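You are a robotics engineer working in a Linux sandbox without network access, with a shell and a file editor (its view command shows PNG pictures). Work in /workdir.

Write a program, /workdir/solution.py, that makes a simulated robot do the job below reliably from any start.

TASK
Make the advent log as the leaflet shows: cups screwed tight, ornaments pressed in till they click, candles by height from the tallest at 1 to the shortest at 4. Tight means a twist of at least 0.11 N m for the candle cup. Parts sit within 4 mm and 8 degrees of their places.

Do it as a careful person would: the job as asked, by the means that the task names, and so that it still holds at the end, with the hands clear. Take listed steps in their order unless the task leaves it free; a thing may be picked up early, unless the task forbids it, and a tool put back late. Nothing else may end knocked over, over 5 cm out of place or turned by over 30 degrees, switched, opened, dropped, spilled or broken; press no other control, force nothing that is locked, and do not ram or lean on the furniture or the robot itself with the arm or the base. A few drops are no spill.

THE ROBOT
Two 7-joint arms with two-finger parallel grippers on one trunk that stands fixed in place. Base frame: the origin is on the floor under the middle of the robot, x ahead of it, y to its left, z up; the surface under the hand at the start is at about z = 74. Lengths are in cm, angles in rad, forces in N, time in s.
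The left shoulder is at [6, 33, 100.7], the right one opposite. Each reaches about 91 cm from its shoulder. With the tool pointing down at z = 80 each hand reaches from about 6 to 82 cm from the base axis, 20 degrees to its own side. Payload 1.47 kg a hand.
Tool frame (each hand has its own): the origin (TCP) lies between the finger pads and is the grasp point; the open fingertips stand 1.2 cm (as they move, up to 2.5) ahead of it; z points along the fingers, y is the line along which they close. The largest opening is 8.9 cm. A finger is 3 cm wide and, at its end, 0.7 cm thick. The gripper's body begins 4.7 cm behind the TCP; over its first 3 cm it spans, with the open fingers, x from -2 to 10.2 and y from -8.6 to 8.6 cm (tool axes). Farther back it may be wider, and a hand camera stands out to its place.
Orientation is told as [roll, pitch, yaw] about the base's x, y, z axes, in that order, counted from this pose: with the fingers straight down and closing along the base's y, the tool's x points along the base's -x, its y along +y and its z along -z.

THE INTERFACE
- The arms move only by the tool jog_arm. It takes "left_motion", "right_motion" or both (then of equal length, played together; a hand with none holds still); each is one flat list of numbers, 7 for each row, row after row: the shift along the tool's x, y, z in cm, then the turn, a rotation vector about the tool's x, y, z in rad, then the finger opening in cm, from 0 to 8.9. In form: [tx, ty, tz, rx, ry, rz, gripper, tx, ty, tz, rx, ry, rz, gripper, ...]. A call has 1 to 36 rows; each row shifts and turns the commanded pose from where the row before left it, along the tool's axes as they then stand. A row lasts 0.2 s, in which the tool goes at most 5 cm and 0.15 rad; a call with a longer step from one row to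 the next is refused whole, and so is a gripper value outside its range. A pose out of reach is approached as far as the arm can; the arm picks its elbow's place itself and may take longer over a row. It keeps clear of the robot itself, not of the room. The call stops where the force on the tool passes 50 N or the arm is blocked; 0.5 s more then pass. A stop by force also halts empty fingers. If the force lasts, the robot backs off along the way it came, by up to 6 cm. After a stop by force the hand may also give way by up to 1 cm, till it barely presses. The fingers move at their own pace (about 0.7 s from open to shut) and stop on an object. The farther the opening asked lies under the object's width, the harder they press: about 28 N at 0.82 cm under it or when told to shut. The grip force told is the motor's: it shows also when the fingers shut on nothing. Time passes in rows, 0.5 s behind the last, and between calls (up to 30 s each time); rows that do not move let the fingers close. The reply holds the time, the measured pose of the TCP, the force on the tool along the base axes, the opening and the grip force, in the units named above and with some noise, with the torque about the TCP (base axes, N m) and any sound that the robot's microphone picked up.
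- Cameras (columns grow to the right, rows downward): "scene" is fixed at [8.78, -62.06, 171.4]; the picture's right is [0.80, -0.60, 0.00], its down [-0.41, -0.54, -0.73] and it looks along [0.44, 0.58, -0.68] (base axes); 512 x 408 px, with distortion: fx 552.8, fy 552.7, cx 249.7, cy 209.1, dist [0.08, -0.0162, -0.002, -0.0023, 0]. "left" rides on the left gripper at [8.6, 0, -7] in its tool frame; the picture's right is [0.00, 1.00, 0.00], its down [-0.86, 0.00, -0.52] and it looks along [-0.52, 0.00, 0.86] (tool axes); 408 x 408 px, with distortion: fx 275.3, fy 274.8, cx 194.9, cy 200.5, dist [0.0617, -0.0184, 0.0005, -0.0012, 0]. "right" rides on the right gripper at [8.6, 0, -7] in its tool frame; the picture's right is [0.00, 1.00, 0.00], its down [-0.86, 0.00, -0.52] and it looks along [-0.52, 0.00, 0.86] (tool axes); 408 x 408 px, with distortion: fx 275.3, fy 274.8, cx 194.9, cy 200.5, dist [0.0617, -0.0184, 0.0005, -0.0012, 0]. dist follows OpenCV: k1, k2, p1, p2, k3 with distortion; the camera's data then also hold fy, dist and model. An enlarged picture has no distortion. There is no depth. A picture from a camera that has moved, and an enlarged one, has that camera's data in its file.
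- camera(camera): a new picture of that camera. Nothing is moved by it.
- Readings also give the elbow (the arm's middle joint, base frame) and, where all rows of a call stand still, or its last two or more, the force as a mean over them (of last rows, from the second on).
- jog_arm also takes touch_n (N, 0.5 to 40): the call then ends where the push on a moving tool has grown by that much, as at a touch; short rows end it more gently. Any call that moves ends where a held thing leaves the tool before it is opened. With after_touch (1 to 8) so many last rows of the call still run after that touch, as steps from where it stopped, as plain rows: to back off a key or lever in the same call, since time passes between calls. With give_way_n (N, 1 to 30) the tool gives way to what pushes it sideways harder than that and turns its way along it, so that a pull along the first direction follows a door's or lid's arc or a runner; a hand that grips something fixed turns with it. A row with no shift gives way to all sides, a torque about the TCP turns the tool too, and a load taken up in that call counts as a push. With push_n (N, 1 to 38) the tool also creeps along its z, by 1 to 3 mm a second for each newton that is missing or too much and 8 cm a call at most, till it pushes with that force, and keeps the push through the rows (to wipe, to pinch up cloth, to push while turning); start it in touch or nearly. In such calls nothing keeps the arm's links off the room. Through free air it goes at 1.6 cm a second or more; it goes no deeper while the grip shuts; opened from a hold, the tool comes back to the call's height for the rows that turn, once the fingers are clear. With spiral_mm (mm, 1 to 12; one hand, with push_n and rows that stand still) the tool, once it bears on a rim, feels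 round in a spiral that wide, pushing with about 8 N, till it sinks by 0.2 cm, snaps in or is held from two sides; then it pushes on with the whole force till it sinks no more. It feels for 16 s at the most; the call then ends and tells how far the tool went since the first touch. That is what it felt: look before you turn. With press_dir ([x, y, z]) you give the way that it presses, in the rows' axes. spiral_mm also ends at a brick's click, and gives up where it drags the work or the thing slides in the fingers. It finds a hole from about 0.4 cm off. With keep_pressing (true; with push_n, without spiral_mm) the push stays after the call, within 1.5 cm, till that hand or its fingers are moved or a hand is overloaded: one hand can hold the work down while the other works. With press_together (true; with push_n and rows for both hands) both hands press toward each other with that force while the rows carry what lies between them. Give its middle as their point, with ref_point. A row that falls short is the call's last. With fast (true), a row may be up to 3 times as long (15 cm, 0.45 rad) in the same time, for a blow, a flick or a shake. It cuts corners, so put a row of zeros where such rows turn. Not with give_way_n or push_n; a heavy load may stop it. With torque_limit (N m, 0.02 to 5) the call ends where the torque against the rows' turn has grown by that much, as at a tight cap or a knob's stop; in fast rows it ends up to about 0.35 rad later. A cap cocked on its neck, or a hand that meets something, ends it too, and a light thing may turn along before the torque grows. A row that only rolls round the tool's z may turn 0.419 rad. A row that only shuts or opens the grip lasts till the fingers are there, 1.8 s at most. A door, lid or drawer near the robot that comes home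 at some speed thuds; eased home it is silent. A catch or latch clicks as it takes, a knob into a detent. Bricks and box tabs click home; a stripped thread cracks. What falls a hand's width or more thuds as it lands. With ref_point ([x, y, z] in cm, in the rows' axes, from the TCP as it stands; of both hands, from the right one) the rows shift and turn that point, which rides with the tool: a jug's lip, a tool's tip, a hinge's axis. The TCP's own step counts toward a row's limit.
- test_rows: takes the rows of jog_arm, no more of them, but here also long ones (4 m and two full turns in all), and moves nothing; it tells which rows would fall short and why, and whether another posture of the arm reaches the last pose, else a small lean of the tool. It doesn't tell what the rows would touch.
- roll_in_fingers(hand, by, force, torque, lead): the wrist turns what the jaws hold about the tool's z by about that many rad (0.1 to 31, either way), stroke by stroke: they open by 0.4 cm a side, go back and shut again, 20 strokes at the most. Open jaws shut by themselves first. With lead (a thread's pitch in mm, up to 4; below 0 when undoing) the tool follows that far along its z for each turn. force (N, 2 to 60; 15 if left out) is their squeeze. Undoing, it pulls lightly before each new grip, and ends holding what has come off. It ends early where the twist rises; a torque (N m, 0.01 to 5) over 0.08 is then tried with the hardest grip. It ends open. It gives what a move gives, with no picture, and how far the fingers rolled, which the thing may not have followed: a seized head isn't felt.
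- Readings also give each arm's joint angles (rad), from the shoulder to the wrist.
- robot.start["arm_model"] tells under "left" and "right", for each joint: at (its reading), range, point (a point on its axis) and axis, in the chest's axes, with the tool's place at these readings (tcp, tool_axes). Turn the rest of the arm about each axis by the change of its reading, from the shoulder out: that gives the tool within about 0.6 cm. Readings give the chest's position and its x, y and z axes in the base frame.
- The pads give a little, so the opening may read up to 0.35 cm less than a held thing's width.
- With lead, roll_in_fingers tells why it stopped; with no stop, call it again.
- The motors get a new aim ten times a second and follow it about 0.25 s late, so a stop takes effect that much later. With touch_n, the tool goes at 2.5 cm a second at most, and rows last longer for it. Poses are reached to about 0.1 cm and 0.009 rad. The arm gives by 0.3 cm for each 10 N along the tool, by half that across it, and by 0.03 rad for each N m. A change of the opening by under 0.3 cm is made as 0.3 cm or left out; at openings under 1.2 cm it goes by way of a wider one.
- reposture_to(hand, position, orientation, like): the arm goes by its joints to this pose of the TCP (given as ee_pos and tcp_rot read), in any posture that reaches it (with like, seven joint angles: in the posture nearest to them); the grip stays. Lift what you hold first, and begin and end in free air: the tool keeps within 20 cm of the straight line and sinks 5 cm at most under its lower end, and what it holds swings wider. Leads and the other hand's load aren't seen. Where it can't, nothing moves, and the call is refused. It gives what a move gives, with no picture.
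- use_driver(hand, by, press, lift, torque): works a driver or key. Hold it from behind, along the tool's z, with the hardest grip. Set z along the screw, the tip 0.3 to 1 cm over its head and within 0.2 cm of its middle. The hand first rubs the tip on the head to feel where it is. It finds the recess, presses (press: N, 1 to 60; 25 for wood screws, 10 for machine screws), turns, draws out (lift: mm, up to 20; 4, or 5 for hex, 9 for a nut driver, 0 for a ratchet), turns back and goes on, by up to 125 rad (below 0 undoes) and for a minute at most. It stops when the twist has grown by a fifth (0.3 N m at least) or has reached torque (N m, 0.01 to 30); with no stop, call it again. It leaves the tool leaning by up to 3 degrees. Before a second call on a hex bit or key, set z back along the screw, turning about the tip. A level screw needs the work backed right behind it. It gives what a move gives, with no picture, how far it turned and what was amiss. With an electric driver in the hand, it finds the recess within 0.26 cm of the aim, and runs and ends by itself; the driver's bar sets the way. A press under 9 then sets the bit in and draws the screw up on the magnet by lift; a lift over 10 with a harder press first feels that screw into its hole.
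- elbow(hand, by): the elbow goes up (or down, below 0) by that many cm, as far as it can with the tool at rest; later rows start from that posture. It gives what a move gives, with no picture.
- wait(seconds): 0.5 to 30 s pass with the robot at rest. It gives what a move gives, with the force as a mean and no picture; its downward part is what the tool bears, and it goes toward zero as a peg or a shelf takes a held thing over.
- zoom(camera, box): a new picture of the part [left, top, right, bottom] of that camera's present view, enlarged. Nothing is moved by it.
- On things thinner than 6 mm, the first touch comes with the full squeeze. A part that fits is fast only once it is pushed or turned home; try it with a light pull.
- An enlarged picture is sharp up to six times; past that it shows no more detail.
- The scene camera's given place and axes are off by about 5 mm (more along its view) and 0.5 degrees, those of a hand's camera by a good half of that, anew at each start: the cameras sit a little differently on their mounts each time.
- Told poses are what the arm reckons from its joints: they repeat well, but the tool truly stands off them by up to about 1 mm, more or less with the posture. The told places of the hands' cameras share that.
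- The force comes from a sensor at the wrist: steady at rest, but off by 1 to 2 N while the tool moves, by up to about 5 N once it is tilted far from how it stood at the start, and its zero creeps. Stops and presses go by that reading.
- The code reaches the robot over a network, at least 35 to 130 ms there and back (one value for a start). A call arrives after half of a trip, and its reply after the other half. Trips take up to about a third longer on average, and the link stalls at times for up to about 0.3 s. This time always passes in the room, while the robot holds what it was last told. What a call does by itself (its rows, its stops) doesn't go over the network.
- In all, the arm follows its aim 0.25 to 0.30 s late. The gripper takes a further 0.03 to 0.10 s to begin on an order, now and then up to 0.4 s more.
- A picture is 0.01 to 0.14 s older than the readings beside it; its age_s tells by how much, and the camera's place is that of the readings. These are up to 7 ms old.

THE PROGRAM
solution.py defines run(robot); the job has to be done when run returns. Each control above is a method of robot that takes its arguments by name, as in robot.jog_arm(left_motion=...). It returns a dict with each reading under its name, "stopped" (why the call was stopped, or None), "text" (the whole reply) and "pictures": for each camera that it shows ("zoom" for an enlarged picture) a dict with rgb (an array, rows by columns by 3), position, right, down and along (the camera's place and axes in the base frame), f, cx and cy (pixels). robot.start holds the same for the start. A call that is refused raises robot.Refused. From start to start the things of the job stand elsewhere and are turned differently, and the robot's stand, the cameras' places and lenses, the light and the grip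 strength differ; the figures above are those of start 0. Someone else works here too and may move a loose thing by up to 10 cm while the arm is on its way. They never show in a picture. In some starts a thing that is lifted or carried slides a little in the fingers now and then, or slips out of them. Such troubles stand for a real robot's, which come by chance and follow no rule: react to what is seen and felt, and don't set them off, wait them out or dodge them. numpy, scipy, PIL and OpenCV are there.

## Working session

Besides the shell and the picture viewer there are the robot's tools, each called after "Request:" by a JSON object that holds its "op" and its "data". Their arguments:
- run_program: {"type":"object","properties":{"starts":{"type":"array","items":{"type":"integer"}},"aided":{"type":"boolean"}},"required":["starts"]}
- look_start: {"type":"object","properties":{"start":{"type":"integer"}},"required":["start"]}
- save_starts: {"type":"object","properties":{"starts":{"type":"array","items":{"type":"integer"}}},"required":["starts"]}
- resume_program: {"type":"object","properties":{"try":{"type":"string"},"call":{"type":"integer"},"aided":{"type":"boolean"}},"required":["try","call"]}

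Start 0 reads:
time: 0.0
left_ee_pos: [25.5, 54.98, 103.23]
left_tcp_rot: [0.0, 0.0, -0.002]
left_wrist_force: [0.0, 0.0, 0.0]
left_ft_torque: [0.0, 0.0, 0.0]
left_width: 8.88
left_grasp_force: 0.1
left_joint angles: [-0.71, -0.646, -0.101, 2.417, -0.063, 1.367, 2.361]
left_elbow: [-4.59, 24.59, 127.2]
right_ee_pos: [37.75, -57.38, 108.01]
right_tcp_rot: [0.0, 0.0, 0.002]
right_wrist_force: [0.0, 0.0, 0.0]
right_ft_torque: [0.0, 0.0, 0.0]
right_width: 8.88
right_grasp_force: 0.1
right_joint angles: [-0.805, -0.267, 0.127, 1.991, 0.035, 1.415, 2.454]
right_elbow: [4.62, -30.6, 130.32]
chest position: [0.0, -0.02, 100.71]
chest axes: [[1.0, 0.0004, 0.0], [-0.0004, 1.0, 0.0], [0.0, 0.0, 1.0]]
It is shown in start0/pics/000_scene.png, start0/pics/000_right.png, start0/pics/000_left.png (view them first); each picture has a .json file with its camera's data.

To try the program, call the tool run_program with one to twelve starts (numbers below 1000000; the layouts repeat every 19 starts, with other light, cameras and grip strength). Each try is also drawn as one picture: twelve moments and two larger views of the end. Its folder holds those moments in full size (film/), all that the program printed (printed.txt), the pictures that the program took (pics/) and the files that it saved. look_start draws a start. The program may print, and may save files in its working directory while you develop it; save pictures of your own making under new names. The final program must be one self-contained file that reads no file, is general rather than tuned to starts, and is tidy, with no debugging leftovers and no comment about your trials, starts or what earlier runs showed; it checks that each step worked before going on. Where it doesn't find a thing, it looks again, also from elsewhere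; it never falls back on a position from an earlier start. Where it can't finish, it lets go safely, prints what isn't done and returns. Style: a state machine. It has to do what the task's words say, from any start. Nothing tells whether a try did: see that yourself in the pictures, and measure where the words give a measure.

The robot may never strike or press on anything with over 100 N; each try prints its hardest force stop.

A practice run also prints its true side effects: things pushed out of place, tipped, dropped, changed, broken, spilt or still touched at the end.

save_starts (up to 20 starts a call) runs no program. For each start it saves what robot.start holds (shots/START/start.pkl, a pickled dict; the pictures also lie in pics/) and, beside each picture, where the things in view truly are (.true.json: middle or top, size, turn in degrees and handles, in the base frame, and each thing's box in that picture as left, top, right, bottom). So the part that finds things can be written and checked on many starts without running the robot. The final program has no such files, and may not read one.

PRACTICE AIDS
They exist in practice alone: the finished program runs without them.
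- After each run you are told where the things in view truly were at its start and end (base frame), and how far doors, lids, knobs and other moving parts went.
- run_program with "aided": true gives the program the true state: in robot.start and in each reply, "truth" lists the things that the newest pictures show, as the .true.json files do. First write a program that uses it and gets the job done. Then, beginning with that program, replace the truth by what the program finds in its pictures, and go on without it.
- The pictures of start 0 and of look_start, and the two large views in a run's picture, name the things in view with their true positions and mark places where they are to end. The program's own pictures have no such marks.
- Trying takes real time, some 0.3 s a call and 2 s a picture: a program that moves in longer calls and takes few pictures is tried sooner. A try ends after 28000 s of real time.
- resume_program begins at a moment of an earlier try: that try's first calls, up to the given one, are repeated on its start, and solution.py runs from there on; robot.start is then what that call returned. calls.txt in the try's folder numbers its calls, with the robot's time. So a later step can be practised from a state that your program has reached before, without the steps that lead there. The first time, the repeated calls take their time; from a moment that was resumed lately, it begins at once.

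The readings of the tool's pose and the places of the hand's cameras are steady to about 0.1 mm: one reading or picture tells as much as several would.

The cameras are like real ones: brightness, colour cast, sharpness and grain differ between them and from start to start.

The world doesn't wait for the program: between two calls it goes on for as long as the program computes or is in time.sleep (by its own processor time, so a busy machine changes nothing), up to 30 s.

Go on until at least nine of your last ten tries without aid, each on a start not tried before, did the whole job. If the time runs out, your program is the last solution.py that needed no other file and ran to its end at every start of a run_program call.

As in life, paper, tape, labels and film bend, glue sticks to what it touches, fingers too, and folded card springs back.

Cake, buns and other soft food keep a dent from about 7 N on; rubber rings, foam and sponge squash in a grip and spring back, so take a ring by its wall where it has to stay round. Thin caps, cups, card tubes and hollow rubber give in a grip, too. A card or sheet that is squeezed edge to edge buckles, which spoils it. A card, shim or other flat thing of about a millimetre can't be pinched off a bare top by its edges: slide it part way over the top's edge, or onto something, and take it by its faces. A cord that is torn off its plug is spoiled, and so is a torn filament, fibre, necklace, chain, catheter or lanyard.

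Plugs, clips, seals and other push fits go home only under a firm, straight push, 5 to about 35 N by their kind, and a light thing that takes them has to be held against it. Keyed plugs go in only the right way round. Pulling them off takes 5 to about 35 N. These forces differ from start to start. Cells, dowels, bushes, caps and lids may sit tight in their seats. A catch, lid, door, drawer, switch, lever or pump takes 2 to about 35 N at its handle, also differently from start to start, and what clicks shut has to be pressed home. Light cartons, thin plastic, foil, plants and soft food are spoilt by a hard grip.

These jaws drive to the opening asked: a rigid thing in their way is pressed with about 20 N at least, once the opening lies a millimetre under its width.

```bash
cd /workdir; ls -laR . | head -50; for f in start0/pics/*.json; do echo $f; cat $f; echo; done; nproc; free -g; python3 -c "import cv2, scipy, numpy; print(cv2.__version__, scipy.__version__, numpy.__version__)"; pip list 2>/dev/null
```

```text
.:
total 16
drwxr-xr-x  4 agent agent 4096 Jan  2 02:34 .
drwxr-xr-x 22 root  root  4096 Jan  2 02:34 ..
drwxr-xr-x  2 agent agent 4096 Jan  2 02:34 pics
drwxr-xr-x  3 agent agent 4096 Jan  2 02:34 start0

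./pics:
total 8
drwxr-xr-x 2 agent agent 4096 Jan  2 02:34 .
drwxr-xr-x 4 agent agent 4096 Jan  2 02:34 ..

./start0:
total 12
drwxr-xr-x 3 agent agent 4096 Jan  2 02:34 .
drwxr-xr-x 4 agent agent 4096 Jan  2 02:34 ..
drwxr-xr-x 2 agent agent 4096 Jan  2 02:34 pics

./start0/pics:
total 740
drwxr-xr-x 2 agent agent   4096 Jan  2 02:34 .
drwxr-xr-x 3 agent agent   4096 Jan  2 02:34 ..
-rw-r--r-- 1 agent agent    266 Jan  1  1970 000_left.json
-rw-r--r-- 1 agent agent 171642 Jan  1  1970 000_left.png
-rw-r--r-- 1 agent agent    274 Jan  1  1970 000_right.json
-rw-r--r-- 1 agent agent 205467 Jan  1  1970 000_right.png
-rw-r--r-- 1 agent agent    270 Jan  1  1970 000_scene.json
-rw-r--r-- 1 agent agent 354456 Jan  1  1970 000_scene.png
start0/pics/000_left.json
{"position": [16.83, 54.96, 110.32], "right": [0.001, 1.0, 0.002], "down": [0.855, -0.002, 0.5186], "along": [0.5186, 0.0012, -0.855], "f": 275.3, "cx": 194.9, "cy": 200.5, "fy": 274.8, "dist": [0.0617, -0.0184, 0.0005, -0.0012, 0], "model": "radial", "age_s": 0.02}
start0/pics/000_right.json
{"position": [29.13, -57.35, 114.98], "right": [-0.0012, 1.0, 0.0024], "down": [0.8551, -0.0001, 0.5186], "along": [0.5186, 0.0026, -0.8551], "f": 275.3, "cx": 194.9, "cy": 200.5, "fy": 274.8, "dist": [0.0617, -0.0184, 0.0005, -0.0012, 0], "model": "radial", "age_s": 0.027}
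start0/pics/000_scene.json
{"position": [8.78, -62.06, 171.4], "right": [0.7968, -0.6042, 0.0], "down": [-0.4129, -0.5446, -0.73], "along": [0.4411, 0.5817, -0.6834], "f": 552.8, "cx": 249.7, "cy": 209.1, "fy": 552.7, "dist": [0.08, -0.0162, -0.002, -0.0023, 0], "model": "radial", "age_s": 0.055}
2
               total        used        free      shared  buff/cache   available
Mem:               3           0           3           0           0           3
Swap:              0           0           0
4.12.0 1.16.1 2.3.5
```

View /workdir/start0/pics/000_scene.png

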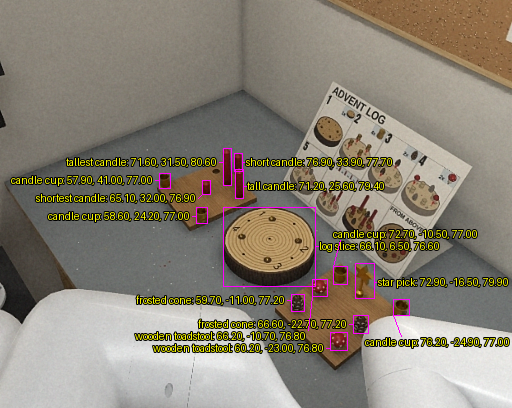

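View /workdir/start0/pics/000_right.png

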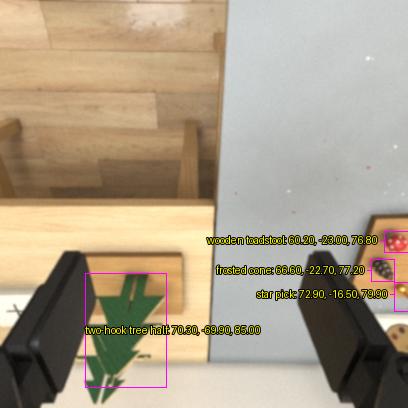

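View /workdir/start0/pics/000_left.png

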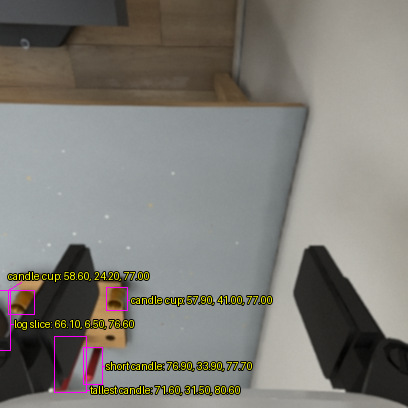

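Request:
{"op": "save_starts", "data": {"starts": [0,1,2,3,4,5,6,7,8,9,10,11,12,13,14,15,16,17,18]}}

```text
shots/0: start.pkl, pics/000_scene.true.json, pics/000_right.true.json, pics/000_left.true.json
shots/1: start.pkl, pics/000_scene.true.json, pics/000_right.true.json, pics/000_left.true.json
shots/2: start.pkl, pics/000_scene.true.json, pics/000_right.true.json, pics/000_left.true.json
shots/3: start.pkl, pics/000_scene.true.json, pics/000_right.true.json, pics/000_left.true.json
shots/4: start.pkl, pics/000_scene.true.json, pics/000_right.true.json, pics/000_left.true.json
shots/5: start.pkl, pics/000_scene.true.json, pics/000_right.true.json, pics/000_left.true.json
shots/6: start.pkl, pics/000_scene.true.json, pics/000_right.true.json, pics/000_left.true.json
shots/7: start.pkl, pics/000_scene.true.json, pics/000_right.true.json, pics/000_left.true.json
shots/8: start.pkl, pics/000_scene.true.json, pics/000_right.true.json, pics/000_left.true.json
shots/9: start.pkl, pics/000_scene.true.json, pics/000_right.true.json, pics/000_left.true.json
shots/10: start.pkl, pics/000_scene.true.json, pics/000_right.true.json, pics/000_left.true.json
shots/11: start.pkl, pics/000_scene.true.json, pics/000_right.true.json, pics/000_left.true.json
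shots/12: start.pkl, pics/000_scene.true.json, pics/000_right.true.json, pics/000_left.true.json
shots/13: start.pkl, pics/000_scene.true.json, pics/000_right.true.json, pics/000_left.true.json
shots/14: start.pkl, pics/000_scene.true.json, pics/000_right.true.json, pics/000_left.true.json
shots/15: start.pkl, pics/000_scene.true.json, pics/000_right.true.json, pics/000_left.true.json
shots/16: start.pkl, pics/000_scene.true.json, pics/000_right.true.json, pics/000_left.true.json
shots/17: start.pkl, pics/000_scene.true.json, pics/000_right.true.json, pics/000_left.true.json
shots/18: start.pkl, pics/000_scene.true.json, pics/000_right.true.json, pics/000_left.true.json
```

```bash
cd /workdir; cat > solution.py <<'E'
def run(robot):
    print(robot.start.keys())
    for k,v in robot.start.items():
        if k not in('pictures',): print(k, v)
    print(dir(robot))
    for box in ([280,75,480,285],[290,80,390,180],[370,120,470,220],[280,150,380,250],[350,190,450,290],[215,195,325,295],[270,250,420,380],[150,140,265,240]):
        r=robot.zoom(camera='scene',box=box)
        p=r['pictures']['zoom']
        print({k:(v if k!='rgb' else v.shape) for k,v in p.items()})
    print(r.keys(), r['text'])
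E
```

```text
(no output)
```

Request:
{"op": "run_program", "data": {"starts": [0], "aided": true}}

```text
start 0: the program ran to its end; ended at 0 s after 8 calls; force stops 0; side effects: none; picture: runs/002_start0/film.png
truly, at the start (base frame, cm): log slice middle [66.1, 6.5, 76.6], turned -88.0 degrees; tallest candle middle [71.6, 31.5, 80.6], turned 86.0 degrees; tall candle middle [71.2, 25.6, 79.4], turned 86.0 degrees; short candle middle [76.9, 33.9, 77.7], turned -1.0 degrees; shortest candle middle [65.1, 32.0, 76.9], turned 86.0 degrees; candle cup middle [57.9, 41.0, 77.0], turned 76.0 degrees; candle cup middle [58.6, 24.2, 77.0], turned -83.0 degrees; candle cup middle [72.7, -10.5, 77.0], turned 92.0 degrees; candle cup middle [76.2, -24.9, 77.0], turned -107.0 degrees; frosted cone middle [59.7, -11.0, 77.2], turned -88.0 degrees; frosted cone middle [66.6, -22.7, 77.2], turned -88.0 degrees; wooden toadstool middle [66.2, -10.7, 76.8], turned -88.0 degrees; wooden toadstool middle [60.2, -23.0, 76.8], turned -88.0 degrees; star pick middle [72.9, -16.5, 79.9], turned -88.0 degrees; two-hook tree half middle [70.3, -69.9, 85.0], turned -90.0 degrees
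truly, at the end (base frame, cm): log slice middle [66.1, 6.5, 76.6], turned -88.0 degrees; tallest candle middle [71.6, 31.5, 80.6], turned 86.0 degrees; tall candle middle [71.2, 25.6, 79.4], turned 86.0 degrees; short candle middle [76.9, 33.9, 77.7], turned -1.0 degrees; shortest candle middle [65.1, 32.0, 76.9], turned 86.0 degrees; candle cup middle [57.9, 41.0, 77.0], turned 76.0 degrees; candle cup middle [58.6, 24.2, 77.0], turned -83.0 degrees; candle cup middle [72.7, -10.5, 77.0], turned 92.0 degrees; candle cup middle [76.2, -24.9, 77.0], turned -107.0 degrees; frosted cone middle [59.7, -11.0, 77.2], turned -88.0 degrees; frosted cone middle [66.6, -22.7, 77.2], turned -88.0 degrees; wooden toadstool middle [66.2, -10.7, 76.8], turned -88.0 degrees; wooden toadstool middle [60.2, -23.0, 76.8], turned -88.0 degrees; star pick middle [72.9, -16.5, 79.9], turned -88.0 degrees; two-hook tree half middle [70.3, -69.9, 85.0], turned -90.0 degrees
, '__getstate__', '__gt__', '__hash__', '__init__', '__init_subclass__', '__le__', '__lt__', '__module__', '__ne__', '__new__', '__reduce__', '__reduce_ex__', '__repr__', '__setattr__', '__sizeof__', '__static_attributes__', '__str__', '__subclasshook__', '__weakref__', '_answer', '_n', 'start']
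{'position': array([  8.78, -62.06, 171.4 ]), 'right': array([ 0.7968, -0.6042,  0.    ]), 'down': array([-0.4129, -0.5446, -0.73  ]), 'along': array([ 0.4411,  0.5817, -0.6834]), 'f': 1082.5, 'cx': 3.2, 'cy': 260.9, 'age_s': 0.105, 'rgb': (410, 512, 3)}
{'position': array([  8.78, -62.06, 171.4 ]), 'right': array([ 0.7968, -0.6042,  0.    ]), 'down': array([-0.4129, -0.5446, -0.73  ]), 'along': array([ 0.4411,  0.5817, -0.6834]), 'f': 2276.2, 'cx': -114.5, 'cy': 528.6, 'age_s': 0.078, 'rgb': (410, 512, 3)}
{'position': array([  8.78, -62.06, 171.4 ]), 'right': array([ 0.7968, -0.6042,  0.    ]), 'down': array([-0.4129, -0.5446, -0.73  ]), 'along': array([ 0.4411,  0.5817, -0.6834]), 'f': 2276.2, 'cx': -439.9, 'cy': 364.4, 'age_s': 0.072, 'rgb': (410, 512, 3)}
{'position': array([  8.78, -62.06, 171.4 ]), 'right': array([ 0.7968, -0.6042,  0.    ]), 'down': array([-0.4129, -0.5446, -0.73  ]), 'along': array([ 0.4411,  0.5817, -0.6834]), 'f': 2265.0, 'cx': -72.3, 'cy': 241.7, 'age_s': 0.066, 'rgb': (410, 512, 3)}
{'position': array([  8.78, -62.06, 171.4 ]), 'right': array([ 0.7968, -0.6042,  0.    ]), 'down': array([-0.4129, -0.5446, -0.73  ]), 'along': array([ 0.4411,  0.5817, -0.6834]), 'f': 2268.7, 'cx': -357.3, 'cy': 78.1, 'age_s': 0.106, 'rgb': (410, 512, 3)}
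{'position': array([  8.78, -62.06, 171.4 ]), 'right': array([ 0.7968, -0.6042,  0.    ]), 'down': array([-0.4129, -0.5446, -0.73  ]), 'along': array([ 0.4411,  0.5817, -0.6834]), 'f': 2266.9, 'cx': 172.6, 'cy': 57.6, 'age_s': 0.099, 'rgb': (410, 512, 3)}
{'position': array([  8.78, -62.06, 171.4 ]), 'right': array([ 0.7968, -0.6042,  0.    ]), 'down': array([-0.4129, -0.5446, -0.73  ]), 'along': array([ 0.4411,  0.5817, -0.6834]), 'f': 1752.2, 'cx': -44.7, 'cy': -129.4, 'age_s': 0.093, 'rgb': (410, 512, 3)}
{'position': array([  8.78, -62.06, 171.4 ]), 'right': array([ 0.7968, -0.6042,  0.    ]), 'down': array([-0.4129, -0.5446, -0.73  ]), 'along': array([ 0.4411,  0.5817, -0.6834]), 'f': 2266.9, 'cx': 428.2, 'cy': 282.8, 'age_s': 0.066, 'rgb': (410, 512, 3)}
dict_keys(['stopped', 'text', '4.10 times; it has an f, cx and cy of its own', 'truth', 'pictures']) 4.10 times; it has an f, cx and cy of its own
```

```bash
cd /workdir; ls runs/002_start0 runs/002_start0/pics; cat runs/002_start0/printed.txt | cut -c1-3000 | head -40; cat shots/0/pics/000_scene.true.json
```

```text
runs/002_start0:
calls.txt
film
film.png
pics
printed.txt
solution.py

runs/002_start0/pics:
000_left.json
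000_left.png
000_right.json
000_right.png
000_scene.json
000_scene.png
001_zoom.json
001_zoom.png
002_zoom.json
002_zoom.png
003_zoom.json
003_zoom.png
004_zoom.json
004_zoom.png
005_zoom.json
005_zoom.png
006_zoom.json
006_zoom.png
007_zoom.json
007_zoom.png
008_zoom.json
008_zoom.png
dict_keys(['stopped', 'text', 'time', 'left_ee_pos', 'left_tcp_rot', 'left_wrist_force', 'left_ft_torque', 'left_width', 'left_grasp_force', 'left_joint angles', 'left_elbow', 'right_ee_pos', 'right_tcp_rot', 'right_wrist_force', 'right_ft_torque', 'right_width', 'right_grasp_force', 'right_joint angles', 'right_elbow', 'chest position', 'chest axes', 'truth', 'pictures', 'arm_model'])
stopped None
text time: 0.0
left_ee_pos: [25.5, 54.98, 103.23]
left_tcp_rot: [0.0, 0.0, -0.002]
left_wrist_force: [0.0, 0.0, 0.0]
left_ft_torque: [0.0, 0.0, 0.0]
left_width: 8.88
left_grasp_force: 0.1
left_joint angles: [-0.71, -0.646, -0.101, 2.417, -0.063, 1.367, 2.361]
left_elbow: [-4.59, 24.59, 127.2]
right_ee_pos: [37.75, -57.38, 108.01]
right_tcp_rot: [0.0, 0.0, 0.002]
right_wrist_force: [0.0, 0.0, 0.0]
right_ft_torque: [0.0, 0.0, 0.0]
right_width: 8.88
right_grasp_force: 0.1
right_joint angles: [-0.805, -0.267, 0.127, 1.991, 0.035, 1.415, 2.454]
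right_elbow: [4.62, -30.6, 130.32]
chest position: [0.0, -0.02, 100.71]
chest axes: [[1.0, 0.0004, 0.0], [-0.0004, 1.0, 0.0], [0.0, 0.0, 1.0]]
time 0.0
left_ee_pos [25.5, 54.98, 103.23]
left_tcp_rot [0.0, 0.0, -0.002]
left_wrist_force [0.0, 0.0, 0.0]
left_ft_torque [0.0, 0.0, 0.0]
left_width 8.88
left_grasp_force 0.1
left_joint angles [-0.71, -0.646, -0.101, 2.417, -0.063, 1.367, 2.361]
left_elbow [-4.59, 24.59, 127.2]
right_ee_pos [37.75, -57.38, 108.01]
right_tcp_rot [0.0, 0.0, 0.002]
right_wrist_force [0.0, 0.0, 0.0]
right_ft_torque [0.0, 0.0, 0.0]
right_width 8.88
right_grasp_force 0.1
right_joint angles [-0.805, -0.267, 0.127, 1.991, 0.035, 1.415, 2.454]
right_elbow [4.62, -30.6, 130.32]
chest position [0.0, -0.02, 100.71]
chest axes [[1.0, 0.0004, 0.0], [-0.0004, 1.0, 0.0], [0.0, 0.0, 1.0]]
{"time_s": 0.0, "things": [{"name": "log slice", "centre": [66.1, 6.5, 76.6], "size": [21.6, 21.6, 5.3], "yaw": -88.0, "tilt": 0, "foot_top_z": [74.0, 79.3], "box": [223, 207, 315, 286]}, {"name": "tallest candle", "centre": [71.6, 31.5, 80.6], "size": [2.0, 2.0, 12.5], "yaw": 86.0, "tilt": 0, "foot_top_z": [74.4, 86.9], "box": [223, 148, 231, 185]}, {"name": "tall candle", "centre": [71.2, 25.6, 79.4], "size": [2.0, 2.0, 10.0], "yaw": 86.0, "tilt": 0, "foot_top_z": [74.4, 84.4], "box": [235, 169, 243, 198]}, {"name": "short candle", "centre": [76.9, 33.9, 77.7], "size": [2.0, 2.0, 7.5], "yaw": -1.0, "tilt": 0, "foot_top_z": [74.0, 81.5], "box": [234, 153, 242, 171]}, {"name": "shortest candle", "centre": [65.1, 32.0, 76.9], "size": [2.0, 2.0, 5.0], "yaw": 86.0, "tilt": 0, "foot_top_z": [74.4, 79.4], "box": [202, 180, 210, 194]}, {"name": "candle cup", "centre": [57.9, 41.0, 77.0], "size": [3.0, 3.0, 2.8], "yaw": 76.0, "tilt": 0, "foot_top_z": [75.6, 78.4], "box": [159, 173, 170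, 188]}, {"name": "candle cup", "centre": [58.6, 24.2, 77.0], "size": [3.0, 3.0, 2.8], "yaw": -83.0, "tilt": 0, "foot_top_z": [75.6, 78.4], "box": [196, 207, 207, 223]}, {"name": "candle cup", "centre": [72.7, -10.5, 77.0], "size": [3.0, 3.0, 2.8], "yaw": 92.0, "tilt": 0, "foot_top_z": [75.6, 78.4], "box": [333, 266, 347, 284]}, {"name": "candle cup", "centre": [76.2, -24.9, 77.0], "size": [3.0, 3.0, 2.8], "yaw": -107.0, "tilt": 0, "foot_top_z": [75.6, 78.4], "box": [393, 299, 409, 315]}, {"name": "frosted cone", "centre": [59.7, -11.0, 77.2], "size": [2.9, 2.9, 5.5], "yaw": -88.0, "tilt": 0, "foot_top_z": [74.5, 80.0], "box": [291, 294, 304, 311]}, {"name": "frosted cone", "centre": [66.6, -22.7, 77.2], "size": [2.9, 2.9, 5.5], "yaw": -88.0, "tilt": 0, "foot_top_z": [74.5, 80.0], "box": [353, 315, 368, 333]}, {"name": "wooden toadstool", "centre": [66.2, -10.7, 76.8], "size": [3.3, 3.3, 4.7], "yaw": -88.0, "tilt": 0, "foot_top_z": [74.5, 79.2], "box": [312, 279, 327, 296]}, {"name": "wooden toadstool", "centre": [60.2, -23.0, 76.8], "size": [3.3, 3.3, 4.7], "yaw": -88.0, "tilt": 0, "foot_top_z": [74.5, 79.2], "box": [330, 332, 347, 350]}, {"name": "star pick", "centre": [72.9, -16.5, 79.9], "size": [4.9, 1.6, 10.9], "yaw": -88.0, "tilt": 0, "foot_top_z": [74.5, 85.4], "box": [355, 263, 374, 298]}, {"name": "two-hook tree half", "centre": [70.3, -69.9, 85.0], "size": [14.6, 0.5, 21.2], "yaw": -90.0, "tilt": 0, "foot_top_z": [74.4, 95.6]}]}
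```

View /workdir/runs/002_start0/pics/001_zoom.png

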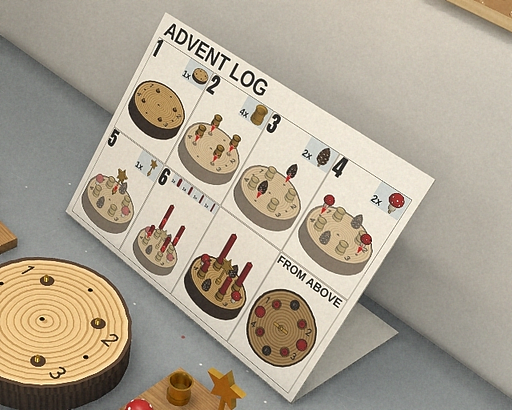

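```bash
cd /workdir; cat > mont.py <<'E'
import sys, cv2, numpy as np
def mont(files, out, cols=2, scale=1.0):
    ims=[cv2.imread(f) if isinstance(f,str) else f for f in files]
    if scale!=1: ims=[cv2.resize(i,None,fx=scale,fy=scale,interpolation=cv2.INTER_CUBIC if scale>1 else cv2.INTER_AREA) for i in ims]
    h=max(i.shape[0] for i in ims); w=max(i.shape[1] for i in ims)
    rows=(len(ims)+cols-1)//cols
    M=np.zeros((rows*h,cols*w,3),np.uint8)
    for k,i in enumerate(ims):
        M[k//cols*h:k//cols*h+i.shape[0],k%cols*w:k%cols*w+i.shape[1]]=i
    cv2.imwrite(out,M)
if __name__=='__main__':
    mont(sys.argv[4:],sys.argv[1],int(sys.argv[2]),float(sys.argv[3]))
E
mkdir -p v; python3 mont.py v/a.png 2 1.3 runs/002_start0/pics/00[2-5]_zoom.png; python3 mont.py v/b.png 2 1.3 runs/002_start0/pics/00[6-8]_zoom.png; tail -n +41 runs/002_start0/printed.txt | grep arm_model
```

```text
arm_model {'left': {'at': [-0.71017, -0.6456, -0.10105, 2.41798, -0.06196, 1.36677, 2.36143], 'range': [[-3.05433, 3.05433], [-2.02458, 2.05949], [-3.05433, 3.05433], [-0.05236, 3.15905], [-3.05433, 3.05433], [-1.65806, 3.10669], [-3.05433, 3.05433]], 'point': [[6.0, 33.0, 0.0], [6.0, 33.0, 0.0], [-7.37, 21.51, 23.4], [-4.55, 24.63, 26.55], [20.11, 49.62, 27.2], [20.11, 49.62, 27.2], [25.52, 54.96, 17.5]], 'axis': [[0.0, 0.0, -1.0], [-0.652, 0.7582, 0.0], [0.4562, 0.3923, -0.7987], [-0.7098, 0.7017, -0.0607], [-0.6972, -0.6878, 0.2022], [-0.7023, 0.7119, -0.0001], [-0.0004, -0.0002, 1.0]], 'slides': [False, False, False, False, False, False, False], 'tcp': [25.53, 54.97, 2.52], 'tool_axes': [[-1.0, 0.0015, -0.0004], [0.0015, 1.0, 0.0002], [0.0004, 0.0002, -1.0]]}, 'right': {'at': [-0.80529, -0.26738, 0.12828, 1.9909, 0.03473, 1.41616, 2.45376], 'range': [[-3.05433, 3.05433], [-2.02458, 2.05949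], [-3.05433, 3.05433], [-0.05236, 3.15905], [-3.05433, 3.05433], [-1.65806, 3.10669], [-3.05433, 3.05433]], 'point': [[6.0, -33.0, 0.0], [6.0, -33.0, 0.0], [0.64, -27.42, 28.26], [4.6, -30.57, 29.63], [31.86, -52.59, 32.01], [31.86, -52.59, 32.01], [37.73, -57.4, 22.31]], 'axis': [[0.0, 0.0, 1.0], [0.7211, 0.6928, 0.0], [-0.1831, 0.1906, 0.9645], [0.6297, 0.7761, -0.0338], [0.764, -0.6266, -0.1541], [0.6342, 0.7731, 0.0006], [0.0003, 0.0005, -1.0]], 'slides': [False, False, False, False, False, False, False], 'tcp': [37.74, -57.39, 7.33], 'tool_axes': [[-1.0, -0.0008, -0.0003], [-0.0008, 1.0, 0.0005], [0.0003, 0.0005, -1.0]]}}
```

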